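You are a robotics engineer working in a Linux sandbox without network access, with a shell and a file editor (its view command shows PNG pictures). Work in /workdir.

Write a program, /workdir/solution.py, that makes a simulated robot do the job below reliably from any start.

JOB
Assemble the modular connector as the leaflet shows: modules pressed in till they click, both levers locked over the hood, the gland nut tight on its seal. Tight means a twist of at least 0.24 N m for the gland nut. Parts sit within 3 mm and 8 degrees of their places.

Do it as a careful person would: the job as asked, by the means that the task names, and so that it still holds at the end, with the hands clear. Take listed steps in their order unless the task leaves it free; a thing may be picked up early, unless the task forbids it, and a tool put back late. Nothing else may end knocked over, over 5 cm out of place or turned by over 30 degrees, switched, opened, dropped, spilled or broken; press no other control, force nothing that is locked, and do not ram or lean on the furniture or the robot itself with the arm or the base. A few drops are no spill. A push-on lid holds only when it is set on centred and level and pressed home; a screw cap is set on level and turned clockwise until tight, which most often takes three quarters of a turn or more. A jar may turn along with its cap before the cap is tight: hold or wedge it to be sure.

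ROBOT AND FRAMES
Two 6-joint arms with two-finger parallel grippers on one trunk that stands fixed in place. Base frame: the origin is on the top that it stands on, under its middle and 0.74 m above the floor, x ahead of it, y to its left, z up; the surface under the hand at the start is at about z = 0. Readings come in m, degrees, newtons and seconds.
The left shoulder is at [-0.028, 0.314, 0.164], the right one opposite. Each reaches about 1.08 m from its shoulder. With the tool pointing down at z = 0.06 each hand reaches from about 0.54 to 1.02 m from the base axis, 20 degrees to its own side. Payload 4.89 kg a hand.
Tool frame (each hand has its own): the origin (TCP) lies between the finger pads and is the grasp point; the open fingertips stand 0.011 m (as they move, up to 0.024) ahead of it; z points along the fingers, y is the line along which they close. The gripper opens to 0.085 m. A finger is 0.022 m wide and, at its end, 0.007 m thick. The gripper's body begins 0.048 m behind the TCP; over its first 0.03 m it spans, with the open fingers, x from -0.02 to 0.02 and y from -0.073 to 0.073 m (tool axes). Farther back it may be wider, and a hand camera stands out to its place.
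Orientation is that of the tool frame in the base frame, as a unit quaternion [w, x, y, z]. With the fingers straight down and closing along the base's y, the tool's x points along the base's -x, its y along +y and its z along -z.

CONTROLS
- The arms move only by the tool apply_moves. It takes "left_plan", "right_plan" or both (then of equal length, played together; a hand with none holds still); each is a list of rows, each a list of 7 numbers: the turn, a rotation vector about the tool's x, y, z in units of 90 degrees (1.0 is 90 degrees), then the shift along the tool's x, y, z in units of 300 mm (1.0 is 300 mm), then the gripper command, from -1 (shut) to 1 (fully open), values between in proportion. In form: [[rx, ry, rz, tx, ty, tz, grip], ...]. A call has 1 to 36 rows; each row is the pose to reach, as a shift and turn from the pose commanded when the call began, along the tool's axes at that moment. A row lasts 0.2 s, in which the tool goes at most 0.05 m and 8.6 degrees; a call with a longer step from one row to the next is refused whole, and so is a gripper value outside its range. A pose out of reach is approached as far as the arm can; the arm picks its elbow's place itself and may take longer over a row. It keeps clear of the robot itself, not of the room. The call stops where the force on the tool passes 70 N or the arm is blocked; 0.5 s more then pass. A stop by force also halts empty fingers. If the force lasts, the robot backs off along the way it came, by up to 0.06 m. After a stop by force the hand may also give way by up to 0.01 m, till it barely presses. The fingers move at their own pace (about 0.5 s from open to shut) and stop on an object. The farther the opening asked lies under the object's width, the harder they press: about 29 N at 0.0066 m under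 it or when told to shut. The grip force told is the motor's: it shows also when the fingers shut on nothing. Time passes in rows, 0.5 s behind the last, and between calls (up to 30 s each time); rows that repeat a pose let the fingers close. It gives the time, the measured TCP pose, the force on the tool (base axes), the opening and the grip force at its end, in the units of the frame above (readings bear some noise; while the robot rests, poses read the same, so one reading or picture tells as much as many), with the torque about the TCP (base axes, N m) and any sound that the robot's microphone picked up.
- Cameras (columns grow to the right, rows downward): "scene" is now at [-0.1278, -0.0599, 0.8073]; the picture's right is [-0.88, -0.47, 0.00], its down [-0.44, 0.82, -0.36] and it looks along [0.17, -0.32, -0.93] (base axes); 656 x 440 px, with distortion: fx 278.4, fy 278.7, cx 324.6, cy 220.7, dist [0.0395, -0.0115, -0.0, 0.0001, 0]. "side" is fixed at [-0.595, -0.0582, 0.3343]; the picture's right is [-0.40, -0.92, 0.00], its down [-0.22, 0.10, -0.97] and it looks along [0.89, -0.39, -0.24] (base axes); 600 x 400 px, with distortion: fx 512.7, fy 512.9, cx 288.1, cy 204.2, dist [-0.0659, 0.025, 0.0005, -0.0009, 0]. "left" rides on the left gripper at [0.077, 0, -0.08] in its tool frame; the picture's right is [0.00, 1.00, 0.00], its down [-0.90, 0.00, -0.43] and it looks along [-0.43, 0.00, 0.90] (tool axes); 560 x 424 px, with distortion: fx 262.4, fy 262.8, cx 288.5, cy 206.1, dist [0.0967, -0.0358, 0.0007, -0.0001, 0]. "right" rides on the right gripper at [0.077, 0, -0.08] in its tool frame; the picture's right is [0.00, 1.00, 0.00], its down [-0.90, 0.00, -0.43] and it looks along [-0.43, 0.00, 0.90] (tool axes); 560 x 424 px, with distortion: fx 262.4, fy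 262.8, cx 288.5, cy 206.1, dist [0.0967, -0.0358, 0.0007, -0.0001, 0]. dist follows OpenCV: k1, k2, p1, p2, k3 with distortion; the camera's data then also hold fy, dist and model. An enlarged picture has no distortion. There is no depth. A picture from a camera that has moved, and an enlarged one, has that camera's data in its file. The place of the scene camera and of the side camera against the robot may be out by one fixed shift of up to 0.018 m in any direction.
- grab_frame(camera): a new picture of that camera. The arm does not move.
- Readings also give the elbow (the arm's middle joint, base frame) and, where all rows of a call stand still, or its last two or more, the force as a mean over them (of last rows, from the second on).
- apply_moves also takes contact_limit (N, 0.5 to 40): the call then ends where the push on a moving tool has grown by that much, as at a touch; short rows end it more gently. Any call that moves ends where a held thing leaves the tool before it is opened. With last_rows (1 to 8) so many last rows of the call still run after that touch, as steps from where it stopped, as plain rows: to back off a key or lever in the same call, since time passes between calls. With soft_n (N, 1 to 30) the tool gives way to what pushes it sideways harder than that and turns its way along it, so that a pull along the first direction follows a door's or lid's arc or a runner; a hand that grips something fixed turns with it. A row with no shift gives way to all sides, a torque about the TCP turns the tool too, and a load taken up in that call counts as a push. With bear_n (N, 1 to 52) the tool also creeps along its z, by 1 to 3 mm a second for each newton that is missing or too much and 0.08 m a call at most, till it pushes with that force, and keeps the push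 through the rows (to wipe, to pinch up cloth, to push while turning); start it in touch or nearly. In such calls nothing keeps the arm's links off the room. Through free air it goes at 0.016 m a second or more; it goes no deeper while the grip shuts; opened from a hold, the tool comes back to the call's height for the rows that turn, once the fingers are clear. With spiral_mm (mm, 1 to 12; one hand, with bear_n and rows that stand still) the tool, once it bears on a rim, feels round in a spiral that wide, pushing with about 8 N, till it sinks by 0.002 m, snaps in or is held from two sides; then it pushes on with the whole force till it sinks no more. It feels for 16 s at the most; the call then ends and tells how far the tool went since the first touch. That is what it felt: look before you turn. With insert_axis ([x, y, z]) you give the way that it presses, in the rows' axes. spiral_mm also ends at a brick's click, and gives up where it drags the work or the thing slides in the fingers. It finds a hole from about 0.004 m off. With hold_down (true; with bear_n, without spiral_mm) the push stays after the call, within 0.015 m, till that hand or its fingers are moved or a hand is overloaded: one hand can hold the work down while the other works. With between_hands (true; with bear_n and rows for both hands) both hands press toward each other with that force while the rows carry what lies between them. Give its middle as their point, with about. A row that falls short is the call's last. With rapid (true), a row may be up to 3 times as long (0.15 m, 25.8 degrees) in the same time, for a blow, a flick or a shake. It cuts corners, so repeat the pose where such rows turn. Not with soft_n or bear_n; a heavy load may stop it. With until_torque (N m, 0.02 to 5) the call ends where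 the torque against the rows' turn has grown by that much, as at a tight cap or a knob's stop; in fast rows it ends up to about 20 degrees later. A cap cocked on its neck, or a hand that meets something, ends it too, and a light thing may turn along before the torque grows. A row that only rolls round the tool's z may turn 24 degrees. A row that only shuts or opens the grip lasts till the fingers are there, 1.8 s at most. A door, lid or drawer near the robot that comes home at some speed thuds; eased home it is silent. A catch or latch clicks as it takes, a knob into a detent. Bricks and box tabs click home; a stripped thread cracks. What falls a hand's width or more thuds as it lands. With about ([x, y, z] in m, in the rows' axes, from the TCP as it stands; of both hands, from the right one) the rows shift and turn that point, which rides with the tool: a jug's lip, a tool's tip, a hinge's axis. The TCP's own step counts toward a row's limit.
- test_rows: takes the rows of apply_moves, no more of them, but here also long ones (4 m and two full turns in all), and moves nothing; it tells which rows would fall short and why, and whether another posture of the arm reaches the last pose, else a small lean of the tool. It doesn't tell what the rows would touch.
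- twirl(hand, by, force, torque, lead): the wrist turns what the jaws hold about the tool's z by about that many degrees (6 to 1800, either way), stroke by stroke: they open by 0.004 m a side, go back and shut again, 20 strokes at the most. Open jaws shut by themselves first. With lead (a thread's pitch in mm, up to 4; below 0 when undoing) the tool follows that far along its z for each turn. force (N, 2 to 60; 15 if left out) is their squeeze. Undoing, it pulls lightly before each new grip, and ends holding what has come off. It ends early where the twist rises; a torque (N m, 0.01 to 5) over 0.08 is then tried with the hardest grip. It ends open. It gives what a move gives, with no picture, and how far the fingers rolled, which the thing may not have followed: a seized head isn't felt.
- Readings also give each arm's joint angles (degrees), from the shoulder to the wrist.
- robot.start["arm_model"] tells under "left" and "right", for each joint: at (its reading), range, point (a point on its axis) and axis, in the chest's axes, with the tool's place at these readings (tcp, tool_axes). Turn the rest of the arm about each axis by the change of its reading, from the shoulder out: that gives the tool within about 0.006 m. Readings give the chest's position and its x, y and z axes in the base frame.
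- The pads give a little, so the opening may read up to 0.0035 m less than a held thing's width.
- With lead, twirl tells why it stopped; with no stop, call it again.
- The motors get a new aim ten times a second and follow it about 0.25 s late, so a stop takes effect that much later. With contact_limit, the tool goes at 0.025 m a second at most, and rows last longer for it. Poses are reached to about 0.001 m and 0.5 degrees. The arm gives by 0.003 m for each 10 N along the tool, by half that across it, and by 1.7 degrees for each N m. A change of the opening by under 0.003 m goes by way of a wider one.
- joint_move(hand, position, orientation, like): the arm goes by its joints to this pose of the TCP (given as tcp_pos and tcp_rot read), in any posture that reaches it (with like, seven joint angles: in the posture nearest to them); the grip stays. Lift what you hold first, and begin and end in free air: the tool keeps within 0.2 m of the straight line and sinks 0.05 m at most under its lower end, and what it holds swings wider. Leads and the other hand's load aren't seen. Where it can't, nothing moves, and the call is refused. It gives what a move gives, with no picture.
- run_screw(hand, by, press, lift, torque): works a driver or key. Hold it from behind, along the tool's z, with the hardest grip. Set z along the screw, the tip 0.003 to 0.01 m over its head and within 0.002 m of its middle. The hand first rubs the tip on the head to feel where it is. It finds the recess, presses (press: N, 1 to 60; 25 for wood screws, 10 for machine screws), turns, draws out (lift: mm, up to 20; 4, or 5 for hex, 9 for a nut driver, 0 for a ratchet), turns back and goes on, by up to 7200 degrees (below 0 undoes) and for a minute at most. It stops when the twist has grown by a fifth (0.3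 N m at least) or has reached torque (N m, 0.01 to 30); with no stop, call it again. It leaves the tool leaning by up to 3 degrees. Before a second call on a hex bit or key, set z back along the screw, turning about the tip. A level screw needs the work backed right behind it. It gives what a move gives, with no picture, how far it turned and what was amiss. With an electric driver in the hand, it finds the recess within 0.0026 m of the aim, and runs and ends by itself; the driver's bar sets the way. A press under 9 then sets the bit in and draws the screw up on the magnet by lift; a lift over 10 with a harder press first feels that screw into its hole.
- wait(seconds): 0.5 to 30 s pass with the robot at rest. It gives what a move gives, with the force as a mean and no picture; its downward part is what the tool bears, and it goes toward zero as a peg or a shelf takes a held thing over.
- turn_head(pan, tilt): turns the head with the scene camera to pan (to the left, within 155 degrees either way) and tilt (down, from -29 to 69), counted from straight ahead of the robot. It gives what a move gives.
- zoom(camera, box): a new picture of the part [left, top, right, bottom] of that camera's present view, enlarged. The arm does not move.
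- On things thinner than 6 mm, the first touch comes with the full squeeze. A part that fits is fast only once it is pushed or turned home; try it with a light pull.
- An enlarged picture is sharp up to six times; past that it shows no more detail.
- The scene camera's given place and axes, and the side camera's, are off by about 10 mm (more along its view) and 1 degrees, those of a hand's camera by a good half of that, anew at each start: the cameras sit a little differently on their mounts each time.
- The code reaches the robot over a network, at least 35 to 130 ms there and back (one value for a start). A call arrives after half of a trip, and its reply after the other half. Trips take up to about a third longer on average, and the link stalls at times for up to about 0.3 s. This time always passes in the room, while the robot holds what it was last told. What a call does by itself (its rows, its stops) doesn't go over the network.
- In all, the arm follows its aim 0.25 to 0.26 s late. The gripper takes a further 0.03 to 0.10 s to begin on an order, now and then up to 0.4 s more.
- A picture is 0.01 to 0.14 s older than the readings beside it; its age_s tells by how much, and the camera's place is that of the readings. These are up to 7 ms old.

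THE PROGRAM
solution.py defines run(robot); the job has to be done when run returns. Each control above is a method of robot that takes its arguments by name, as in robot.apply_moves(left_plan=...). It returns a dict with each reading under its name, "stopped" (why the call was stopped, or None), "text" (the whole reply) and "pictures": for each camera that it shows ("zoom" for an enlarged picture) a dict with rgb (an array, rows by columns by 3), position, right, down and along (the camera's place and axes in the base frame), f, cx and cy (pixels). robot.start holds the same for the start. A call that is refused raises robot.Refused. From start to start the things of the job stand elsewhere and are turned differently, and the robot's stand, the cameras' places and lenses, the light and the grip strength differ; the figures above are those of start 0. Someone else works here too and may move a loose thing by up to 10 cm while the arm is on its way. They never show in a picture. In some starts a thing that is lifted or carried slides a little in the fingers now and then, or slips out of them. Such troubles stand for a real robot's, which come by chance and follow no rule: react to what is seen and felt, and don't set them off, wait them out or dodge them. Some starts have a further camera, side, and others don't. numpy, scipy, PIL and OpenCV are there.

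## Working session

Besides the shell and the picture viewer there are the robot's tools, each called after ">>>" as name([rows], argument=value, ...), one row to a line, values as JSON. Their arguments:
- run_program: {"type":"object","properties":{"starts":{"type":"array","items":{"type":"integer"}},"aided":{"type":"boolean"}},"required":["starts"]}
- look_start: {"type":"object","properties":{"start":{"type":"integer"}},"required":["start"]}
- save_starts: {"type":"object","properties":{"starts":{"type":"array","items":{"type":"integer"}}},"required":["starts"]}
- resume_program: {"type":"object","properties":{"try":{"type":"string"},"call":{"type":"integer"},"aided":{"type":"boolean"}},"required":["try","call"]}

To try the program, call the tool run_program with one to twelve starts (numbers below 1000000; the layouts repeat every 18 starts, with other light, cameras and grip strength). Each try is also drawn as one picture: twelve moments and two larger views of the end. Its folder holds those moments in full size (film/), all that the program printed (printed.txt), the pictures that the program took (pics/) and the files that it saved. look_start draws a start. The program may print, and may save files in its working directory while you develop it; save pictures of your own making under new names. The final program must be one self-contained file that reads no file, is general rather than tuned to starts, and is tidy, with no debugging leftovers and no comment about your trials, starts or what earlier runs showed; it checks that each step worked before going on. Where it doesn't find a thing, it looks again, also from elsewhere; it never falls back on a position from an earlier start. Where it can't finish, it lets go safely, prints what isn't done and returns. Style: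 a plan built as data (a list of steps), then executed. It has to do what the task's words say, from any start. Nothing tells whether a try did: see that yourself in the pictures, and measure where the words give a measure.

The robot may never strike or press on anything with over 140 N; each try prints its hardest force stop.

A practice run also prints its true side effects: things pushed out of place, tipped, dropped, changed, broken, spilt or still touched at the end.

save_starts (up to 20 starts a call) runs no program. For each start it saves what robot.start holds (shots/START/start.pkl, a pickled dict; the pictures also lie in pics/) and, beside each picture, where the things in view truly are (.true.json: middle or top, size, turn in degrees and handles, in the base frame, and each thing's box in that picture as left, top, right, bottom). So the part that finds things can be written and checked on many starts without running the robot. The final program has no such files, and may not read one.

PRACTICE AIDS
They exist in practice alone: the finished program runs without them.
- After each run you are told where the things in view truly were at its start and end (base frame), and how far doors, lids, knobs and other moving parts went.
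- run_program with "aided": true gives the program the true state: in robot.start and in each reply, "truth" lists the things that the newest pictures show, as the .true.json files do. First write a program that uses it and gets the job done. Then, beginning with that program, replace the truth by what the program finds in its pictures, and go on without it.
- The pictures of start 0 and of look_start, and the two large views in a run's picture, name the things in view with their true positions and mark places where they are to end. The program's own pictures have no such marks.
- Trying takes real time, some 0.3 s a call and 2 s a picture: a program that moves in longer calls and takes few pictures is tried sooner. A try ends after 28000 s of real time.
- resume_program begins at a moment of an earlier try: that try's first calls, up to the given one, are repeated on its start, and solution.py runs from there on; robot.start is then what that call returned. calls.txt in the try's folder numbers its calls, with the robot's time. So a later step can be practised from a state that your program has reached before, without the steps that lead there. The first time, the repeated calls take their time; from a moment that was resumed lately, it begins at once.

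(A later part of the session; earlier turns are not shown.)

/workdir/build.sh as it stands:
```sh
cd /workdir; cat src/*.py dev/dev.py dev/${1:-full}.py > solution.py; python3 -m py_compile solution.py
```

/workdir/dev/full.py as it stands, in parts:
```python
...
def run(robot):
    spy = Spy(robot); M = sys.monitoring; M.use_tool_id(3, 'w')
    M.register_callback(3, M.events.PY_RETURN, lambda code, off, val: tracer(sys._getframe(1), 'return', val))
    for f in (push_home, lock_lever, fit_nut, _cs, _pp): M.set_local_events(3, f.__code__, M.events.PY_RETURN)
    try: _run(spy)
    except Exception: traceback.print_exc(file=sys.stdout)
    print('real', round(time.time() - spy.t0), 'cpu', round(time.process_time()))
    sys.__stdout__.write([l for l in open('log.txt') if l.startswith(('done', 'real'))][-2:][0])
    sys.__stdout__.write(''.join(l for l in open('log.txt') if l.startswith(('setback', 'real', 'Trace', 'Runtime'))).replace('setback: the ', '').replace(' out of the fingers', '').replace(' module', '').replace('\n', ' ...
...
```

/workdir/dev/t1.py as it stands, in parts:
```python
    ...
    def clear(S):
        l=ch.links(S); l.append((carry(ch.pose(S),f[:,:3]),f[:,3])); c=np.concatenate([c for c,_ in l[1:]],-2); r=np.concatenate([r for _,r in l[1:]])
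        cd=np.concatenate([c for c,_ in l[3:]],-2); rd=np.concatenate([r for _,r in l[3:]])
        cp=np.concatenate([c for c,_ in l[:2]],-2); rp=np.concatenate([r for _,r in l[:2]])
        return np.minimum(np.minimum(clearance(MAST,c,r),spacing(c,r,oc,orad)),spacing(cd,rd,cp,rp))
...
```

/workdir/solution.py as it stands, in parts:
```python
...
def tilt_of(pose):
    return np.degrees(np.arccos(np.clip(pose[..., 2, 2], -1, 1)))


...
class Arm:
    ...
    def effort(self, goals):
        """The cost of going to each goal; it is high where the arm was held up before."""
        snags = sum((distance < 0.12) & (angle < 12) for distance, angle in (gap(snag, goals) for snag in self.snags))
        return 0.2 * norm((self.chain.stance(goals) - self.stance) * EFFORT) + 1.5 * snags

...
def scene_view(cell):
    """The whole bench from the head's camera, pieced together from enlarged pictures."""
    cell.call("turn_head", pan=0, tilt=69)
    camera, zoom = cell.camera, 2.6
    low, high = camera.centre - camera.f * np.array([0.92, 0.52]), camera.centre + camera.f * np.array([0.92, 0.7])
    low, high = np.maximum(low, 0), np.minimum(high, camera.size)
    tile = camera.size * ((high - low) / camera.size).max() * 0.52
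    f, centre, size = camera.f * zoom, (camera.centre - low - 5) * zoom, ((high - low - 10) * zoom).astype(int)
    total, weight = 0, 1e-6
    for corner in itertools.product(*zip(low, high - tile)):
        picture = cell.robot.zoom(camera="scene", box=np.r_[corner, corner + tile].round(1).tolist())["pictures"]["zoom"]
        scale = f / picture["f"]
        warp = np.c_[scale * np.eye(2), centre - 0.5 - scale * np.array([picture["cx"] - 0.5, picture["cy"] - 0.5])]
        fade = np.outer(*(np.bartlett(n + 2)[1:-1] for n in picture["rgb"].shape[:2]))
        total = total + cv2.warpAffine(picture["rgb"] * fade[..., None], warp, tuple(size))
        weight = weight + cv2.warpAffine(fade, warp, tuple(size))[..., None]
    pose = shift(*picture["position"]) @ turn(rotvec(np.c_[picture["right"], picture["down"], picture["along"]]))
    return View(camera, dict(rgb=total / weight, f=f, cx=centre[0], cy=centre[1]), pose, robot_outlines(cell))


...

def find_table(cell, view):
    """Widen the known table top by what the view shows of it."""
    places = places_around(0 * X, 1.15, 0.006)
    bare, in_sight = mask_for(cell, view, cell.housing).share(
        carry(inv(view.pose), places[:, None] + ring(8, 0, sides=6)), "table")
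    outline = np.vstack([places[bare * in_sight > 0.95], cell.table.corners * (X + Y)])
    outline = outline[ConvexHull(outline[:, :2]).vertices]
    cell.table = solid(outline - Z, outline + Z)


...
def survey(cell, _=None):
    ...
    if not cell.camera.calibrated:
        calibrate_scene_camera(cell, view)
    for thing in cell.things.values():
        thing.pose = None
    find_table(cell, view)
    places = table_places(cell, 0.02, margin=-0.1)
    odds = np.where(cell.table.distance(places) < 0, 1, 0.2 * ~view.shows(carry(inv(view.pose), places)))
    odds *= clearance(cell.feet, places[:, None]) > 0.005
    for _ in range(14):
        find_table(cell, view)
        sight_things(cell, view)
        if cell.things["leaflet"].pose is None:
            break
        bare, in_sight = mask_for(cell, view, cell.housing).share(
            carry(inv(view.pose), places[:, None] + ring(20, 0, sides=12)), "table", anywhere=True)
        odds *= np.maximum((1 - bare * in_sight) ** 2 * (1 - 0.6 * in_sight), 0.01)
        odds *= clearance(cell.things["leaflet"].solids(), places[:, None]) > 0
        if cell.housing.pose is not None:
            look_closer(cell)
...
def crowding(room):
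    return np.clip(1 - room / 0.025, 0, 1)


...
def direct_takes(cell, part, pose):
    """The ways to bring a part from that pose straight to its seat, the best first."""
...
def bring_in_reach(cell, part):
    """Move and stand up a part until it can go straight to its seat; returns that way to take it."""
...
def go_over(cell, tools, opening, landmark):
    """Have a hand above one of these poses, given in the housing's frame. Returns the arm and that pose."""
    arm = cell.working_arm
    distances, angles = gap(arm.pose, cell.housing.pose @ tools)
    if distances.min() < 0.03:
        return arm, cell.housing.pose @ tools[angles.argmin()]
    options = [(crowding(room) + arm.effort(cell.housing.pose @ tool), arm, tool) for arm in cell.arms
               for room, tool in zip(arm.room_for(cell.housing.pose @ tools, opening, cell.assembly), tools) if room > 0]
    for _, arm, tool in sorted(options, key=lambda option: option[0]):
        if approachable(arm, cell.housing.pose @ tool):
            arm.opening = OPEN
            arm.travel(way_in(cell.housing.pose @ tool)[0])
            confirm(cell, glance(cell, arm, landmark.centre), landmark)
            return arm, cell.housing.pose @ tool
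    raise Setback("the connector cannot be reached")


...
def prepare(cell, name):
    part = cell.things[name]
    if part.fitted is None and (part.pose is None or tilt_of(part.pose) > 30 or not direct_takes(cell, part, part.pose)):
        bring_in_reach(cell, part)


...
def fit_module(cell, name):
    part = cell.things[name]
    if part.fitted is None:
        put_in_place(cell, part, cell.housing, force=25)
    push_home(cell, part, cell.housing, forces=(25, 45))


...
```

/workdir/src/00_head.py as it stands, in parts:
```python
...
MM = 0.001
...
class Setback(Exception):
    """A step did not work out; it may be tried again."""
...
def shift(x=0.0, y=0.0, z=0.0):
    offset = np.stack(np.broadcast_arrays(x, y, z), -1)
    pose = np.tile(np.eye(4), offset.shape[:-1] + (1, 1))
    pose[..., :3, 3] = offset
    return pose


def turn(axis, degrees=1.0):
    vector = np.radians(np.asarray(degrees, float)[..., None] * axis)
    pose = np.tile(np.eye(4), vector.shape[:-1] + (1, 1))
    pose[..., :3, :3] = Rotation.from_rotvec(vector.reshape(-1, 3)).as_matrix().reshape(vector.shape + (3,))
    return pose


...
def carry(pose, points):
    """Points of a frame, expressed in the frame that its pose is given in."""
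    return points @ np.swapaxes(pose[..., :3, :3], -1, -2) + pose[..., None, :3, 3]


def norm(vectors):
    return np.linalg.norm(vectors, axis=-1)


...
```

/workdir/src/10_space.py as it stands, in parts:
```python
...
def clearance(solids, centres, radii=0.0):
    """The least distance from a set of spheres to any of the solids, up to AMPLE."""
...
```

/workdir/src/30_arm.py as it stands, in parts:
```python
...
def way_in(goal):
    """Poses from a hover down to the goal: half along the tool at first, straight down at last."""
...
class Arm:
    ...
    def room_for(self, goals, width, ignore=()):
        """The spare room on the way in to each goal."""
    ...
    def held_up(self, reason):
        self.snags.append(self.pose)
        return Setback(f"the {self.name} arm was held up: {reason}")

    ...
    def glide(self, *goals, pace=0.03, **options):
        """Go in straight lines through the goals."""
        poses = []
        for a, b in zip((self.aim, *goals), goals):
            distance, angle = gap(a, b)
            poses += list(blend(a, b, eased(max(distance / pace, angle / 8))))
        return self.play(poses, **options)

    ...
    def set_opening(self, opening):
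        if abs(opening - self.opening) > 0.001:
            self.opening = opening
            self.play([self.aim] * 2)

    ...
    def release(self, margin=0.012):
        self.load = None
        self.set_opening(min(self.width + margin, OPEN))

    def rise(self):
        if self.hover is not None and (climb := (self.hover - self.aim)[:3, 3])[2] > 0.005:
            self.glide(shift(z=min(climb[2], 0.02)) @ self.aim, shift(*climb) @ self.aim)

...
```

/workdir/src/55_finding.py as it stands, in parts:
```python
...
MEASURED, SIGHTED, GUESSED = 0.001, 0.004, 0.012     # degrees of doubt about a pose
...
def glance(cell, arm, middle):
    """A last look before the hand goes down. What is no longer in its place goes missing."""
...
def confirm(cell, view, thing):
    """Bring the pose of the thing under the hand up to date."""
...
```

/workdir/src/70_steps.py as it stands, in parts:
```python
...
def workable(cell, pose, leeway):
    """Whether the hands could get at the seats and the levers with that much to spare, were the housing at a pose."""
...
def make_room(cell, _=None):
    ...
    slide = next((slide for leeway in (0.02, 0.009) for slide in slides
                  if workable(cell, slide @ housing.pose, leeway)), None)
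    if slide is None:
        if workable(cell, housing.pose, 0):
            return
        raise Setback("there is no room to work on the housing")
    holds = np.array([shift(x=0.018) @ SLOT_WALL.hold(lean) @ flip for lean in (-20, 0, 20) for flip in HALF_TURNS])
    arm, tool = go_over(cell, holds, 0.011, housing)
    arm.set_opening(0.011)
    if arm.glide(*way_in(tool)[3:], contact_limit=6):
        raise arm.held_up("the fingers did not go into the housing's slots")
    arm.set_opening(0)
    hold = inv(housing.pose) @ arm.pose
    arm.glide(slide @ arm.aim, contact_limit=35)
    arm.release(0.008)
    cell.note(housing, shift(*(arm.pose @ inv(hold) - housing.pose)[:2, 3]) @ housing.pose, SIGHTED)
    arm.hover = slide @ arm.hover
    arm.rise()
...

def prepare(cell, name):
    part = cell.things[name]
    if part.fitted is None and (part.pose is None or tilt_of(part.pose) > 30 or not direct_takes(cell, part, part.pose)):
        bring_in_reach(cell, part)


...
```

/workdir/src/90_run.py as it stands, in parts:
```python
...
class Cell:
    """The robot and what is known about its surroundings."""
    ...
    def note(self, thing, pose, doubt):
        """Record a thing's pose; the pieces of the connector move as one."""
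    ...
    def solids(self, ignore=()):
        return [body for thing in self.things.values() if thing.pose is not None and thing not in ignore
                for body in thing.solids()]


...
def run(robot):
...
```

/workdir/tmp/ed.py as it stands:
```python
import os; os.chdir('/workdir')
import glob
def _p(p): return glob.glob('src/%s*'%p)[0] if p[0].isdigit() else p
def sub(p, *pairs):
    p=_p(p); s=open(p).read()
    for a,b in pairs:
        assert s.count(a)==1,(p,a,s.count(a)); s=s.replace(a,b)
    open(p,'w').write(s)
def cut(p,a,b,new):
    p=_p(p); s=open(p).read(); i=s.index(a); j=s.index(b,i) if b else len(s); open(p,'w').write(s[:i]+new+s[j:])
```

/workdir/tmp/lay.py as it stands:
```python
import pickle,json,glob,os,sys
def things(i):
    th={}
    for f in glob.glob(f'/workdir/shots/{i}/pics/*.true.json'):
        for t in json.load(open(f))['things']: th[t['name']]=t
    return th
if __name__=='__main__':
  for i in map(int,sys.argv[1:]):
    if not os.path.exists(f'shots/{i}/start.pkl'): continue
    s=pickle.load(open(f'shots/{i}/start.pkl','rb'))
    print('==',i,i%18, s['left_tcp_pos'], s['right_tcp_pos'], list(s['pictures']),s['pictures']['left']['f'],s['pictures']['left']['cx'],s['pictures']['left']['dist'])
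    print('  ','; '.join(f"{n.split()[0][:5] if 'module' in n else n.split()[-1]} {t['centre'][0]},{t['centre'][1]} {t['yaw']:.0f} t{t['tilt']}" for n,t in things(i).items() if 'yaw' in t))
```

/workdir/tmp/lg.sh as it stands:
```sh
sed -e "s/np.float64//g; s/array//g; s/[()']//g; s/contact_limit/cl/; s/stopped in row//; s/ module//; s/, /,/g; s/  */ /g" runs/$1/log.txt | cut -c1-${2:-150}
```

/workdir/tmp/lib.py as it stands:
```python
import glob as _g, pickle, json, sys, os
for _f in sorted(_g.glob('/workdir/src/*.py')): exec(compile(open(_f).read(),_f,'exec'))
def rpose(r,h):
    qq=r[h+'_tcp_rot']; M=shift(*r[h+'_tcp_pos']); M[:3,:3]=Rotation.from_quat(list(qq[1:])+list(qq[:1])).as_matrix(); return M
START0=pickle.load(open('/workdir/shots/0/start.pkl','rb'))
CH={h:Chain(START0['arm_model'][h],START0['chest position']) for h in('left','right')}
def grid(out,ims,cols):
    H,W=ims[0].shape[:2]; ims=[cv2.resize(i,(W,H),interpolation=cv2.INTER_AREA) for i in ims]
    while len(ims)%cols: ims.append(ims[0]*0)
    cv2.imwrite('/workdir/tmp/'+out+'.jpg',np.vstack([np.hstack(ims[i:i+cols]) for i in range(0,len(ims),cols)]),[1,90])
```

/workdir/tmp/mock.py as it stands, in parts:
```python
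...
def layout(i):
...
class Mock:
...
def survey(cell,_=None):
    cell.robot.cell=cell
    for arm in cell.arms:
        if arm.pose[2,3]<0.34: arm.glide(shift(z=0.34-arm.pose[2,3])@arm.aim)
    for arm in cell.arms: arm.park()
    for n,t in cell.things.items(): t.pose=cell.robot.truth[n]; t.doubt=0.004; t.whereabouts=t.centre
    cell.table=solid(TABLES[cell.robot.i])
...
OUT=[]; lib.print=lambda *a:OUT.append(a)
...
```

```bash
cd /workdir/tmp; export OMP_NUM_THREADS=1; cat > e3.py <<'E'
from ed import *
cut('70','    arm.set_opening(0.011)\n','def prepare','''    if arm.room_for((slide @ tool)[None], 0.011, cell.assembly) < 0:
        raise arm.held_up("it has no room to slide the housing")
    arm.set_opening(0.011)
    if arm.glide(*way_in(tool)[3:], contact_limit=6):
        raise arm.held_up("the fingers did not go into the housing's slots")
    arm.set_opening(0)
    arm.glide(slide @ arm.aim, contact_limit=35)
    slide = shift(*(arm.pose - tool)[:2, 3])
    arm.glide(slide @ tool)
    arm.release(0.008)
    cell.note(housing, slide @ housing.pose, SIGHTED)
    arm.hover = slide @ arm.hover
    arm.rise()
    confirm(cell, glance(cell, arm, housing.centre), housing)
    if not workable(cell, housing.pose, 0):
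        raise Setback("the housing still stands too cramped")


''')
E
python3 e3.py; cat > h3.py <<'E'
from mock import *
import mock
dice=np.random.default_rng(2); lib.ATTEMPTS=3
_am=Mock.apply_moves
def am(s,**k):
    h='left' if k.get('left_plan') else 'right'; a=s.T[h]; r=_am(s,**k)
    if k.get('contact_limit')==35: s.truth['housing']=shift(*(s.T[h]-a)[:2,3])@s.truth['housing']; s.picks.append('SLIDE%.0f'%(norm((s.T[h]-a)[:2,3])*1e3))
    return r
Mock.apply_moves=am
pl=np.array([(x,y,5) for x in range(-95,96,10) for y in range(-60,61,10)])*MM
for i in map(int,sys.argv[1:]):
    m=Mock(i); c=Cell(m); survey(c); H=c.housing.pose
    for k in range(400):
        a=dice.uniform(0,360); d=dice.uniform(0.04,0.1); P=H@turn(Z,a)@shift(d)@turn(Z,-a+dice.uniform(-15,15))
        if clearance(c.solids([c.housing])+c.feet,carry(P,pl))>0 and not workable(c,P,0.008): break
    else: continue
    m=Mock(i,dict(layout(i),housing=P)); t=time.time(); OUT.clear(); run(m)
    print(i,((P-H)[:2,3]*1e3).round(),'FAIL' if any(a[0]=='NOT DONE:' for a in OUT) else 'ok',[str(a[1])[-30:] for a in OUT if a[0]=='setback:'],f'cpu {time.time()-t:.0f}',[p for p in m.picks if p[0]=='S'],len(m.picks),flush=True)
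E
(timeout 570 python3 h3.py 0 1 2 3 4 5 6 7 8 > m1.txt 2>&1 & timeout 570 python3 h3.py 9 10 11 12 13 14 15 16 17 > m2.txt 2>&1; wait); cat m1.txt m2.txt
```

```text
0 [-42. -19.] ok [] cpu 10 ['SLIDE28'] 16
1 [-45.  14.] ok [] cpu 7 ['SLIDE22'] 15
2 [-29.  28.] ok [] cpu 4 ['SLIDE30'] 13
3 [-20.  42.] ok [] cpu 7 ['SLIDE50'] 16
4 [-52. -52.] ok [] cpu 9 ['SLIDE36'] 16
5 [-48.  46.] ok [] cpu 7 ['SLIDE22'] 16
6 [ 33. -26.] ok [] cpu 16 ['SLIDE45'] 13
7 [-43.  15.] ok [] cpu 9 ['SLIDE22'] 17
8 [ 63. -20.] ok [] cpu 5 [] 12
9 [37. 23.] ok ['the right arm has no free way'] cpu 43 [] 17
10 [-58. -75.] ok [] cpu 11 ['SLIDE50'] 17
11 [-19.  42.] ok [] cpu 12 ['SLIDE22'] 18
12 [-46.   9.] ok [] cpu 15 ['SLIDE42'] 13
13 [-66.  40.] ok [] cpu 12 ['SLIDE36'] 18
15 [-5. 54.] ok [] cpu 19 ['SLIDE86'] 14
16 [-47. -15.] ok [] cpu 7 ['SLIDE42'] 14
17 [-40.  22.] ok [] cpu 8 ['SLIDE28'] 12
```

```bash
cd /workdir; sed -i "s/'cpu', round(time.process_time()))/'cpu', round(time.process_time()), 'MB', __import__('resource').getrusage(0).ru_maxrss \/\/ 1024)/" dev/full.py; cat >> dev/full.py <<'E'
E
bash build.sh
```

```text
(no output)
```

>>> run_program(starts=[109,103,127,145,163,110,111,112,113,114])

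```text
start 109: the program ran to its end; ended at 726 s after 288 calls; force stops 0; side effects: none; picture: runs/026_start109/film.png
truly, at the start (base frame, m): connector housing middle [0.205, 0.29, 0.024], turned -135.0 degrees; connector hood middle [0.161, 0.088, 0.037], turned -158.0 degrees; gland seal middle [0.087, 0.154, 0.011], turned -37.0 degrees; grey power module middle [0.335, 0.357, 0.007], turned -15.0 degrees; orange signal module middle [0.337, 0.285, 0.021], turned 68.0 degrees; green data module middle [0.29, 0.376, 0.021], turned -119.0 degrees; blue air module middle [0.341, 0.509, 0.007], turned -101.0 degrees; gland nut middle [0.273, 0.208, 0.011], turned 63.0 degrees; leaflet middle [0.419, 0.061, 0.133], turned -130.0 degrees; module board middle [0.382, 0.447, 0.009], turned -164.0 degrees; left locking lever middle [0.247, 0.332, 0.026], turned to 50.0 degrees (shut 0.0, open 50.0); right locking lever middle [0.163, 0.248, 0.026], turned to 50.0 degrees (shut 0.0, open 50.0)
truly, at the end (base frame, m): connector housing middle [0.205, 0.29, 0.024], turned -135.0 degrees; connector hood middle [0.205, 0.29, 0.077], turned -135.0 degrees; gland seal middle [0.205, 0.29, 0.111], turned -39.0 degrees; grey power module middle [0.224, 0.309, 0.045], turned 45.0 degrees; orange signal module middle [0.211, 0.296, 0.045], turned 45.0 degrees; green data module middle [0.199, 0.284, 0.045], turned 45.0 degrees; blue air module middle [0.186, 0.271, 0.045], turned -136.0 degrees; gland nut middle [0.205, 0.29, 0.114], turned -104.0 degrees
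truly, parts that move: left locking lever turns from 0 (shut) to 50 (open) degrees: 50 at the start, -0 to 50 on the way, 0 at the end; right locking lever turns from 0 (shut) to 50 (open) degrees: 50 at the start, -0 to 50 on the way, 0 at the end
done: hands clear
real 538 cpu 33 MB 280;

start 103: the program ran to its end; ended at 968 s after 357 calls; force stops 0; side effects: none; picture: runs/026_start103/film.png
truly, at the start (base frame, m): connector housing middle [0.215, 0.271, 0.024], turned -147.0 degrees; connector hood middle [-0.001, 0.264, 0.037], turned -40.0 degrees; gland seal middle [0.185, 0.087, 0.011], turned 125.0 degrees; grey power module middle [0.36, 0.312, 0.021], turned 33.0 degrees; orange signal module middle [0.441, 0.422, 0.007], turned 69.0 degrees; green data module middle [0.316, 0.496, 0.021], turned -88.0 degrees; blue air module middle [0.346, 0.589, 0.021], turned 27.0 degrees; gland nut middle [0.082, 0.116, 0.011], turned -108.0 degrees; leaflet middle [0.394, 0.073, 0.133], turned -142.0 degrees; module board middle [0.38, 0.453, 0.009], turned -135.0 degrees; left locking lever middle [0.265, 0.304, 0.026], turned to 50.0 degrees (shut 0.0, open 50.0); right locking lever middle [0.166, 0.238, 0.026], turned to 50.0 degrees (shut 0.0, open 50.0)
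truly, at the end (base frame, m): connector housing middle [0.215, 0.271, 0.024], turned -147.0 degrees; connector hood middle [0.216, 0.271, 0.077], turned -147.0 degrees; gland seal middle [0.216, 0.271, 0.111], turned -39.0 degrees; grey power module middle [0.238, 0.286, 0.045], turned 33.0 degrees; orange signal module middle [0.223, 0.276, 0.045], turned 33.0 degrees; green data module middle [0.208, 0.266, 0.045], turned -147.0 degrees; blue air module middle [0.193, 0.256, 0.045], turned 33.0 degrees; gland nut middle [0.216, 0.271, 0.114], turned 65.0 degrees
truly, parts that move: left locking lever turns from 0 (shut) to 50 (open) degrees: 50 at the start, -0 to 50 on the way, 0 at the end; right locking lever turns from 0 (shut) to 50 (open) degrees: 50 at the start, -0 to 50 on the way, 0 at the end
done: hands clear
real 698 cpu 51 MB 281;

start 127: the program ran to its end; ended at 737 s after 288 calls; force stops 0; side effects: none; picture: runs/026_start127/film.png
truly, at the start (base frame, m): connector housing middle [0.205, 0.29, 0.024], turned -135.0 degrees; connector hood middle [0.161, 0.088, 0.037], turned -158.0 degrees; gland seal middle [0.087, 0.154, 0.011], turned -37.0 degrees; grey power module middle [0.335, 0.358, 0.007], turned -15.0 degrees; orange signal module middle [0.337, 0.285, 0.021], turned 68.0 degrees; green data module middle [0.29, 0.376, 0.021], turned -119.0 degrees; blue air module middle [0.341, 0.509, 0.007], turned -101.0 degrees; gland nut middle [0.273, 0.208, 0.011], turned 63.0 degrees; leaflet middle [0.418, 0.061, 0.133], turned -130.0 degrees; module board middle [0.382, 0.447, 0.009], turned -164.0 degrees; left locking lever middle [0.247, 0.332, 0.026], turned to 50.0 degrees (shut 0.0,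 open 50.0)
truly, at the end (base frame, m): connector housing middle [0.205, 0.29, 0.024], turned -135.0 degrees; connector hood middle [0.205, 0.29, 0.077], turned -136.0 degrees; gland seal middle [0.205, 0.29, 0.111], turned -51.0 degrees; grey power module middle [0.224, 0.309, 0.045], turned 45.0 degrees; orange signal module middle [0.211, 0.296, 0.045], turned 45.0 degrees; green data module middle [0.199, 0.284, 0.045], turned 44.0 degrees; blue air module middle [0.186, 0.271, 0.045], turned -135.0 degrees; gland nut middle [0.205, 0.29, 0.114], turned -105.0 degrees
truly, parts that move: left locking lever turns from 0 (shut) to 50 (open) degrees: 50 at the start, -0 to 50 on the way, 0 at the end; right locking lever turns from 0 (shut) to 50 (open) degrees: 50 at the start, -0 to 50 on the way, 0 at the end
done: hands clear
real 540 cpu 36 MB 307;

start 145: the program ran to its end; ended at 795 s after 309 calls; force stops 0; side effects: none; picture: runs/026_start145/film.png
truly, at the start (base frame, m): connector housing middle [0.205, 0.29, 0.024], turned -135.0 degrees; connector hood middle [0.161, 0.088, 0.037], turned -158.0 degrees; gland seal middle [0.087, 0.154, 0.011], turned -37.0 degrees; grey power module middle [0.335, 0.358, 0.007], turned -15.0 degrees; orange signal module middle [0.337, 0.285, 0.021], turned 68.0 degrees; green data module middle [0.29, 0.376, 0.021], turned -119.0 degrees; blue air module middle [0.341, 0.509, 0.007], turned -101.0 degrees; gland nut middle [0.273, 0.208, 0.011], turned 63.0 degrees; leaflet middle [0.418, 0.061, 0.133], turned -130.0 degrees; module board middle [0.382, 0.447, 0.009], turned -164.0 degrees; left locking lever middle [0.247, 0.332, 0.026], turned to 50.0 degrees (shut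 0.0, open 50.0); right locking lever middle [0.163, 0.248, 0.026], turned to 50.0 degrees (shut 0.0, open 50.0)
truly, at the end (base frame, m): connector housing middle [0.205, 0.29, 0.024], turned -135.0 degrees; connector hood middle [0.205, 0.29, 0.077], turned -136.0 degrees; gland seal middle [0.205, 0.29, 0.111], turned 123.0 degrees; grey power module middle [0.224, 0.309, 0.045], turned 45.0 degrees; orange signal module middle [0.211, 0.296, 0.045], turned 45.0 degrees; green data module middle [0.199, 0.284, 0.045], turned 45.0 degrees; blue air module middle [0.186, 0.271, 0.045], turned -135.0 degrees; gland nut middle [0.205, 0.29, 0.114], turned -103.0 degrees
truly, parts that move: left locking lever turns from 0 (shut) to 50 (open) degrees: 50 at the start, -0 to 50 on the way, 0 at the end; right locking lever turns from 0 (shut) to 50 (open) degrees: 50 at the start, -0 to 50 on the way, 0 at the end
done: hands clear
right arm was held up: the fingers did not close squarely on the seal; real 583 cpu 36 MB 323;

start 163: the simulator could not run this start; take another

start 110: the program ran to its end; ended at 698 s after 297 calls; force stops 0; side effects: none; picture: runs/026_start110/film.png
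truly, at the start (base frame, m): connector housing middle [0.162, 0.201, 0.024], turned -90.0 degrees; connector hood middle [0.255, 0.001, 0.037], turned -21.0 degrees; gland seal middle [0.044, 0.201, 0.011], turned 153.0 degrees; grey power module middle [0.273, 0.16, 0.021], turned -25.0 degrees; orange signal module middle [0.342, 0.386, 0.021], turned -58.0 degrees; green data module middle [0.272, 0.318, 0.021], turned -35.0 degrees; blue air module middle [0.27, 0.381, 0.021], turned -58.0 degrees; gland nut middle [0.08, 0.064, 0.011], turned 134.0 degrees; leaflet middle [0.501, 0.29, 0.133], turned -85.0 degrees; right locking lever middle [0.162, 0.141, 0.026], turned to 50.0 degrees (shut 0.0, open 50.0)
truly, at the end (base frame, m): connector housing middle [0.162, 0.201, 0.024], turned -90.0 degrees; connector hood middle [0.162, 0.201, 0.077], turned 89.0 degrees; gland seal middle [0.162, 0.201, 0.111], turned -47.0 degrees; grey power module middle [0.162, 0.228, 0.045], turned 89.0 degrees; orange signal module middle [0.162, 0.21, 0.045], turned -91.0 degrees; green data module middle [0.162, 0.192, 0.045], turned -91.0 degrees; blue air module middle [0.162, 0.174, 0.045], turned -91.0 degrees; gland nut middle [0.162, 0.201, 0.114], turned 2.0 degrees
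truly, parts that move: right locking lever turns from 0 (shut) to 50 (open) degrees: 50 at the start, -0 to 50 on the way, 0 at the end; left locking lever turns from 0 (shut) to 50 (open) degrees: 50 at the start, -0 to 50 on the way, 0 at the end
done: hands clear
right arm was held up: the fingers did not close squarely on the nut; real 555 cpu 43 MB 339;

start 111: the program ran to its end; ended at 840 s after 329 calls; force stops 0; side effects: none; picture: runs/026_start111/film.png
truly, at the start (base frame, m): connector housing middle [0.204, 0.308, 0.024], turned -133.0 degrees; connector hood middle [0.059, 0.15, 0.037], turned -47.0 degrees; gland seal middle [0.018, 0.243, 0.011], turned -83.0 degrees; grey power module middle [0.541, 0.496, 0.021], turned 8.0 degrees; orange signal module middle [0.519, 0.371, 0.021], turned -78.0 degrees; green data module middle [0.246, 0.168, 0.021], turned 32.0 degrees; blue air module middle [0.345, 0.285, 0.021], turned -19.0 degrees; gland nut middle [0.188, 0.042, 0.011], turned -93.0 degrees; leaflet middle [0.433, 0.062, 0.133], turned -134.0 degrees; module board middle [0.346, 0.46, 0.009], turned -135.0 degrees; left locking lever middle [0.245, 0.351, 0.026], turned to 50.0 degrees (shut 0.0, open 50.0); right locking lever middle [0.164, 0.264, 0.026], turned to 50.0 degrees (shut 0.0, open 50.0)
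truly, at the end (base frame, m): connector housing middle [0.204, 0.308, 0.024], turned -133.0 degrees; connector hood middle [0.204, 0.308, 0.077], turned -134.0 degrees; gland seal middle [0.204, 0.308, 0.111], turned -127.0 degrees; grey power module middle [0.223, 0.328, 0.045], turned 47.0 degrees; orange signal module middle [0.21, 0.314, 0.045], turned 47.0 degrees; green data module middle [0.198, 0.301, 0.045], turned 47.0 degrees; blue air module middle [0.186, 0.288, 0.045], turned -133.0 degrees; gland nut middle [0.204, 0.308, 0.114], turned -161.0 degrees
truly, parts that move: left locking lever turns from 0 (shut) to 50 (open) degrees: 50 at the start, -0 to 50 on the way, 0 at the end; right locking lever turns from 0 (shut) to 50 (open) degrees: 50 at the start, -0 to 50 on the way, 0 at the end
done: hands clear
hood slipped; real 607 cpu 38 MB 359;

start 112: the program ran to its end; ended at 895 s after 340 calls; force stops 0; side effects: none; picture: runs/026_start112/film.png
truly, at the start (base frame, m): connector housing middle [0.135, 0.238, 0.024], turned -134.0 degrees; connector hood middle [-0.073, 0.144, 0.037], turned 56.0 degrees; gland seal middle [0.086, 0.045, 0.011], turned 120.0 degrees; grey power module middle [0.217, 0.349, 0.021], turned -154.0 degrees; orange signal module middle [0.515, 0.418, 0.021], turned 127.0 degrees; green data module middle [0.288, 0.491, 0.021], turned -158.0 degrees; blue air module middle [0.281, 0.292, 0.021], turned -136.0 degrees; gland nut middle [0.21, 0.111, 0.011], turned 105.0 degrees; leaflet middle [0.466, 0.066, 0.133], turned -136.0 degrees; module board middle [0.311, 0.424, 0.009], turned -135.0 degrees; left locking lever middle [0.177, 0.281, 0.026], turned to 50.0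 degrees (shut 0.0, open 50.0)
truly, at the end (base frame, m): connector housing middle [0.135, 0.238, 0.024], turned -134.0 degrees; connector hood middle [0.135, 0.238, 0.077], turned 46.0 degrees; gland seal middle [0.136, 0.238, 0.111], turned 29.0 degrees; grey power module middle [0.154, 0.257, 0.045], turned 46.0 degrees; orange signal module middle [0.142, 0.244, 0.045], turned 46.0 degrees; green data module middle [0.129, 0.231, 0.045], turned 46.0 degrees; blue air module middle [0.117, 0.218, 0.045], turned -134.0 degrees; gland nut middle [0.135, 0.238, 0.114], turned -133.0 degrees
truly, parts that move: left locking lever turns from 0 (shut) to 50 (open) degrees: 50 at the start, -0 to 50 on the way, 0 at the end; right locking lever turns from 0 (shut) to 50 (open) degrees: 50 at the start, -0 to 50 on the way, 0 at the end
done: hands clear
seal has swung round in the fingers; real 632 cpu 42 MB 344;

start 113: the program ran to its end; ended at 860 s after 329 calls; force stops 0; side effects: none; picture: runs/026_start113/film.png
truly, at the start (base frame, m): connector housing middle [0.215, 0.264, 0.024], turned -132.0 degrees; connector hood middle [0.116, 0.121, 0.037], turned 28.0 degrees; gland seal middle [0.211, 0.097, 0.011], turned -38.0 degrees; grey power module middle [0.537, 0.464, 0.021], turned 13.0 degrees; orange signal module middle [0.362, 0.594, 0.007], turned 0.0 degrees; green data module middle [0.338, 0.33, 0.021], turned -142.0 degrees; blue air module middle [0.485, 0.582, 0.021], turned 26.0 degrees; gland nut middle [0.039, 0.282, 0.011], turned -79.0 degrees; leaflet middle [0.473, 0.158, 0.133], turned -130.0 degrees; module board middle [0.313, 0.477, 0.009], turned -145.0 degrees; right locking lever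 middle [0.176, 0.219, 0.026], turned to 50.0 degrees (shut 0.0, open 50.0); left locking lever middle [0.255, 0.308, 0.026], turned to 50.0 degrees (shut 0.0, open 50.0)
truly, at the end (base frame, m): connector housing middle [0.215, 0.264, 0.024], turned -132.0 degrees; connector hood middle [0.215, 0.264, 0.077], turned 48.0 degrees; gland seal middle [0.215, 0.264, 0.111], turned -35.0 degrees; grey power module middle [0.233, 0.284, 0.045], turned -132.0 degrees; orange signal module middle [0.221, 0.271, 0.045], turned -132.0 degrees; green data module middle [0.209, 0.257, 0.045], turned -132.0 degrees; blue air module middle [0.197, 0.244, 0.045], turned 49.0 degrees; gland nut middle [0.215, 0.264, 0.114], turned 80.0 degrees
truly, parts that move: right locking lever turns from 0 (shut) to 50 (open) degrees: 50 at the start, -0 to 50 on the way, 0 at the end; left locking lever turns from 0 (shut) to 50 (open) degrees: 50 at the start, -0 to 50 on the way, 0 at the end
done: hands clear
orange slipped; real 647 cpu 47 MB 349;

start 114: the program ran to its end; ended at 945 s after 372 calls; force stops 0; side effects: none; picture: runs/026_start114/film.png
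truly, at the start (base frame, m): connector housing middle [0.16, 0.05, 0.024], turned 90.0 degrees; connector hood middle [0.086, 0.212, 0.037], turned -15.0 degrees; gland seal middle [0.074, 0.081, 0.011], turned -174.0 degrees; grey power module middle [0.268, 0.131, 0.021], turned 130.0 degrees; orange signal module middle [0.085, -0.266, 0.021], turned 105.0 degrees; green data module middle [-0.025, -0.157, 0.021], turned 144.0 degrees; blue air module middle [0.065, -0.061, 0.021], turned -139.0 degrees; gland nut middle [0.222, 0.222, 0.011], turned -132.0 degrees
truly, at the end (base frame, m): connector housing middle [0.179, 0.073, 0.024], turned 90.0 degrees; connector hood middle [0.179, 0.073, 0.077], turned -90.0 degrees; gland seal middle [0.179, 0.073, 0.111], turned 58.0 degrees; grey power module middle [0.179, 0.046, 0.045], turned 90.0 degrees; orange signal module middle [0.179, 0.064, 0.045], turned 90.0 degrees; green data module middle [0.179, 0.082, 0.045], turned 90.0 degrees; blue air module middle [0.179, 0.1, 0.045], turned -91.0 degrees; gland nut middle [0.179, 0.073, 0.114], turned -57.0 degrees
truly, parts that move: right locking lever turns from 0 (shut) to 50 (open) degrees: 50 at the start, -0 to 50 on the way, 0 at the end; left locking lever turns from 0 (shut) to 50 (open) degrees: 50 at the start, -0 to 50 on the way, 0 at the end
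done: hands clear
housing is not where it should be; nut slipped; real 702 cpu 55 MB 362;
```

```bash
cd /workdir; bash tmp/lg.sh 026_start114 150 | grep -n -A12 -B4 "not where"; awk 'length>120{print FILENAME": "FNR": "length}' src/*.py; cat drops.sh build.sh; cat dev/drop*.py
```

```text
25- pick 75 grey left tilt 0 room 0.025 w 0.03 open 0.054
26- confirm 77 grey [0.0 -0.2] 0.93 at [267.9 130.4 21.0] tilt 0 yaw 130
27- # 79 l {cl: 6} [0.265,0.1338,0.0521] F [-0.8,0.4,0.5] M [0.0,-0.04,-0.01] w 0.0542 0.1 
28- load 83 grey True [-0.1 0.1 -0.4] lean -0.0 at [160.2 23.1 104.7] tilt 0 yaw 90
29:setback: the housing is not where it should be
30- load 87 grey True [-0.2 -0.0 0.2] lean 0.0 at [284.5 90.3 104.0] tilt 0 yaw 105
31- # 89 l {cl: 3} [0.2838,0.094,0.0525] F [-0.1,0.0,0.8] M [0.01,0.0,-0.01] w 0.0299 24.0 12 left hand: the force on t 
32- inspect 101 grey [0.96] at [285.0 90.3 21.0] tilt 0 yaw 105
33- pick 101 grey left tilt 0 room 0.023 w 0.03 open 0.054
34- confirm 103 grey [-0.1 -0.4] 0.95 at [284.9 89.8 21.0] tilt 0 yaw 105
35- # 105 l {cl: 6} [0.2836,0.0933,0.0526] F [-0.4,0.5,-0.7] M [0.0,0.0,0.01] w 0.0538 0.1 
36- load 109 grey True [-1.0 0.1 1.7] lean -0.0 at [178.1 45.2 100.7] tilt 0 yaw 90
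37- confirm 110 housing [0.5 1.0] 0.99 at [178.5 73.3 27.0] tilt 0 yaw 90
38- # 112 l {cl: 5} [0.1784,0.0521,0.1022] F [0.1,0.1,-1.2] M [0.02,0.01,0.04] w 0.0302 23.6 
39- # 114 l {bear_n: 5} [0.1787,0.0498,0.091] F [1.7,0.6,3.5] M [0.04,-0.1,-0.02] w 0.0302 24.0 
40- # 115 l {bear_n: 25} [0.1786,0.0499,0.0767] F [-0.2,5.2,24.8] M [0.08,-0.05,-0.01] w 0.0302 23.7 snap
41- = put_in_place [0.1 -1.3 -1.1]
src/50_looking.py: 57: 121
src/70_steps.py: 17: 121
src/70_steps.py: 74: 121
cd /workdir; (cat dev/full.py dev/drops_only.py; echo "$1") > dev/drops.py; bash build.sh drops
cd /workdir; cat src/*.py dev/dev.py dev/${1:-full}.py > solution.py; python3 -m py_compile solution.py

def f1(a): return '[' + ' '.join('%.1f' % x for x in np.ravel(a)) + ']'
def terr(cell, t, pose=None):
    k = cell.robot.truth.get(t.name); pose = t.pose if pose is None else pose
    if pose is None: return 'NONE true %s' % (k and (k['centre'], k['tilt']),)
    c = carry(pose, t.shape.centre[None])[0]
    if k is None: return 'at %s tilt %.0f yaw %.0f' % (f1(c * 1e3), tilt_of(pose), yaw_of(pose))
    return 'err %s z %.0f tilt %.1f/%s yaw %.1f/%.0f' % (f1((c - k['centre']) * 1e3), c[2] * 1e3, tilt_of(pose), k['tilt'], yaw_of(pose), k['yaw'])
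_hv, _sv, _in, _cf, _cl, _su, _pk, _sd, _run, _pp, _cs = hand_view, scene_view, inspect, confirm, check_load, survey, pick, set_down, run, put_in_place, check_seated
def hand_view(cell, *a):
    v = _hv(cell, *a); f = sys._getframe(1)
    if f.f_code.co_name in ('look_at', 'glance'): f = f.f_back
    if f.f_code.co_name == '<genexpr>': f = f.f_back
    t = f.f_locals.get('part') or f.f_locals.get('thing') or f.f_locals.get('housing')
    dump(cell, v, f.f_code.co_name[:7].strip('_') + '_' + (t.name if t else '')); return v
def scene_view(cell):
    v = _sv(cell); dump(cell, v, 'scene')
    if cell.housing.pose is not None:
        for t in cell.missing:
            if k := cell.robot.truth.get(t.name): print('  LOST', t.name, 'in housing frame', f1(carry(inv(cell.housing.pose), np.array([k['centre']])) * 1e3), 'tilt', k['tilt'])
    return v
def inspect(cell, part):
    SCORES.clear(); _in(cell, part); print('  inspect', cell.robot.n, part.name, SCORES, terr(cell, part))
SCORES, _me = [], measure
def measure(*a):
    r = _me(*a); SCORES.append(round(float(r[0]), 2)); return r
def confirm(cell, view, t):
    old = t.pose; _cf(cell, view, t); print('  confirm', cell.robot.n, t.name, f1((t.pose - old)[:2, 3] * 1e3), '%.2f' % edge_score(view, t, t.pose), terr(cell, t))
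def check_load(cell, arm):
    old = arm.hold; r = _cl(cell, arm); d = inv(arm.hold) @ old
    print('  load', cell.robot.n, arm.load.name, r, f1((inv(arm.hold) - inv(old))[:3, 3] * 1e3), 'lean %.1f' % rotvec(d)[1], terr(cell, arm.load, arm.pose @ inv(arm.hold))); return r
def pick(cell, part, take):
    print('  pick', cell.robot.n, part.name, take.arm.name, 'tilt', round(180 - tilt_of(take.tool(part.pose))), 'room', round(take.room, 3), 'w', take.grip.width, 'open', round(take.opening, 3)); _pk(cell, part, take)
_le = look_elsewhere
def look_elsewhere(cell, *unseen):
    cell.looks = getattr(cell, 'looks', 0) + 1
    if cell.looks > 30: raise RuntimeError('dev cap on looks: ' + str([t.name for t in cell.missing]))
    return _le(cell, *unseen)
def tracer(frame, event, arg):
    if event == 'return' and (names := WATCH.get(frame.f_code.co_name)):
        try: print('  =', frame.f_code.co_name, f1(eval(names, globals(), dict(frame.f_locals))))
        except Exception: pass
WATCH = {'push_home': 'proud*1e3', 'lock_lever': 'left*1e3, arm.stance[3:5].max()', 'fit_nut': 'back, forth, turned, twist*100', 'check_seated': 'gap(pose, part.pose)[0]*1e3, edge_score(view, part, pose)*100', 'put_in_place': '(arm.pose - tool)[:3, 3]*1e3'}
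def run(robot):
    spy = Spy(robot); M = sys.monitoring; M.use_tool_id(3, 'w')
    M.register_callback(3, M.events.PY_RETURN, lambda code, off, val: tracer(sys._getframe(1), 'return', val))
    for f in (push_home, lock_lever, fit_nut, _cs, _pp): M.set_local_events(3, f.__code__, M.events.PY_RETURN)
    try: _run(spy)
    except Exception: traceback.print_exc(file=sys.stdout)
    print('real', round(time.time() - spy.t0), 'cpu', round(time.process_time()))
    sys.__stdout__.write([l for l in open('log.txt') if l.startswith(('done', 'real'))][-2:][0])
    sys.__stdout__.write(''.join(l for l in open('log.txt') if l.startswith(('setback', 'real', 'Trace', 'Runtime'))).replace('setback: the ', '').replace(' out of the fingers', '').replace(' module', '').replace('\n', '; ')[:400])
_hu = Arm.held_up
def held_up(s, reason):
    L = sys._getframe(1).f_locals
    print('  HELD', s.cell.robot.n, reason[:20], 'w', s.width, 'stance', f1(s.stance * [1, 100, 100, 1, 1, 1]), s.reading('joint angles'))
    if 'last' in L:
        print('     want', f1(s.chain.stance(L['last']) * [1, 100, 100, 1, 1, 1]), 'from', f1(s.chain.stance(L['poses'][0]) * [1, 100, 100, 1, 1, 1]), L['count'], s.cell.readings['text'][:300].replace('\n', ' '))
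        pickle.dump((L['poses'], L['count'], s.name, {k: x for k, x in s.cell.readings.items() if k != 'pictures'}), open('held%d.pkl' % s.cell.robot.n, 'wb'))
    return _hu(s, reason)
Arm.held_up = held_up

DROP = dict(left=None, dice=None, seen={})
_pk2, _get = pick, Spy.__getattr__
def pick(cell, part, take):
    DROP['dice'] = dice = DROP['dice'] or np.random.default_rng(int(cell.camera.f * 1000) + SALT)
    DROP.update(left=None, cell=cell)
    if dice.random() < CHANCE.get(part.name, CHANCE['']) and part.name not in DROP['seen']: DROP['left'] = int(dice.integers(*ROWS))
    _pk2(cell, part, take)
def spy_get(s, k):
    f = _get(s, k)
    def g(**a):
        h = 'left' if 'left_plan' in a else 'right'
        arm = DROP['left'] is not None and DROP['cell'].arms[h == 'right']
        if arm and arm.load and 'bear_n' not in a:
            rows = np.array(a[h + '_plan']); n = DROP['left']; DROP['left'] -= len(rows)
            if DROP['left'] < 0:
                DROP['left'] = None; DROP['seen'][arm.load.name] = 1
                rows = rows[:n + 3]; rows[n:, 6] = 2 * (arm.width + 0.004) / OPEN - 1
                f(**{h + '_plan': rows.tolist()}); rep = dict(f(**{h + '_plan': [[0] * 6 + [-1]] * 2}))
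                print('  DROP', arm.load.name, rep[h + '_tcp_pos'], rep[h + '_grip_width'])
                rep['stopped'] = 'the held thing left the tool'; return rep
        return f(**a)
    return g if k == 'apply_moves' else f
Spy.__getattr__ = spy_get
SALT, CHANCE, ROWS = 0, {'': 0.3, 'hood': 0.8, 'nut': 0.8, 'seal': 0.5}, (3, 44)

DROP = dict(left=None, dice=None, seen={})
_pk2, _get = pick, Spy.__getattr__
def pick(cell, part, take):
    DROP['dice'] = dice = DROP['dice'] or np.random.default_rng(int(cell.camera.f * 1000) + SALT)
    DROP.update(left=None, cell=cell)
    if dice.random() < CHANCE.get(part.name, CHANCE['']) and part.name not in DROP['seen']: DROP['left'] = int(dice.integers(*ROWS))
    _pk2(cell, part, take)
def spy_get(s, k):
    f = _get(s, k)
    def g(**a):
        h = 'left' if 'left_plan' in a else 'right'
        arm = DROP['left'] is not None and DROP['cell'].arms[h == 'right']
        if arm and arm.load and 'bear_n' not in a:
            rows = np.array(a[h + '_plan']); n = DROP['left']; DROP['left'] -= len(rows)
            if DROP['left'] < 0:
                DROP['left'] = None; DROP['seen'][arm.load.name] = 1
                rows = rows[:n + 3]; rows[n:, 6] = 2 * (arm.width + 0.004) / OPEN - 1
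                f(**{h + '_plan': rows.tolist()}); rep = dict(f(**{h + '_plan': [[0] * 6 + [-1]] * 2}))
                print('  DROP', arm.load.name, rep[h + '_tcp_pos'], rep[h + '_grip_width'])
                rep['stopped'] = 'the held thing left the tool'; return rep
        return f(**a)
    return g if k == 'apply_moves' else f
Spy.__getattr__ = spy_get
```

```bash
cd /workdir/tmp; cat > e4.py <<'E'
from ed import *
sub('50',('''        picture = cell.robot.zoom(camera="scene", box=np.r_[corner, corner + tile].round(1).tolist())["pictures"]["zoom"]
''','''        box = np.r_[corner, corner + tile].round(1).tolist()
        picture = cell.robot.zoom(camera="scene", box=box)["pictures"]["zoom"]
'''))
sub('70',('''    options = [(crowding(room) + arm.effort(cell.housing.pose @ tool), arm, tool) for arm in cell.arms
               for room, tool in zip(arm.room_for(cell.housing.pose @ tools, opening, cell.assembly), tools) if room > 0]
''','''    options = [(crowding(room) + arm.effort(cell.housing.pose @ tool), arm, tool) for arm in cell.arms
               for room, tool in zip(arm.room_for(cell.housing.pose @ tools, opening, cell.assembly), tools)
               if room > 0]
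'''),('''    if part.fitted is None and (part.pose is None or tilt_of(part.pose) > 30 or not direct_takes(cell, part, part.pose)):
        bring_in_reach(cell, part)''','''    if part.fitted is None:
        if part.pose is None or tilt_of(part.pose) > 30 or not direct_takes(cell, part, part.pose):
            bring_in_reach(cell, part)'''))
sub('55',('''    for _ in range(14):
        find_table(cell, view)
        sight_things''','''    for _ in range(14):
        sight_things'''),('''odds)):
            break
''','''odds)):
            break
        find_table(cell, view)
'''))
E
python3 e4.py; cd ..; cat src/*.py > solution.py; python3 -m py_compile solution.py; wc solution.py
```

```text
 1998 11920 98005 solution.py
```

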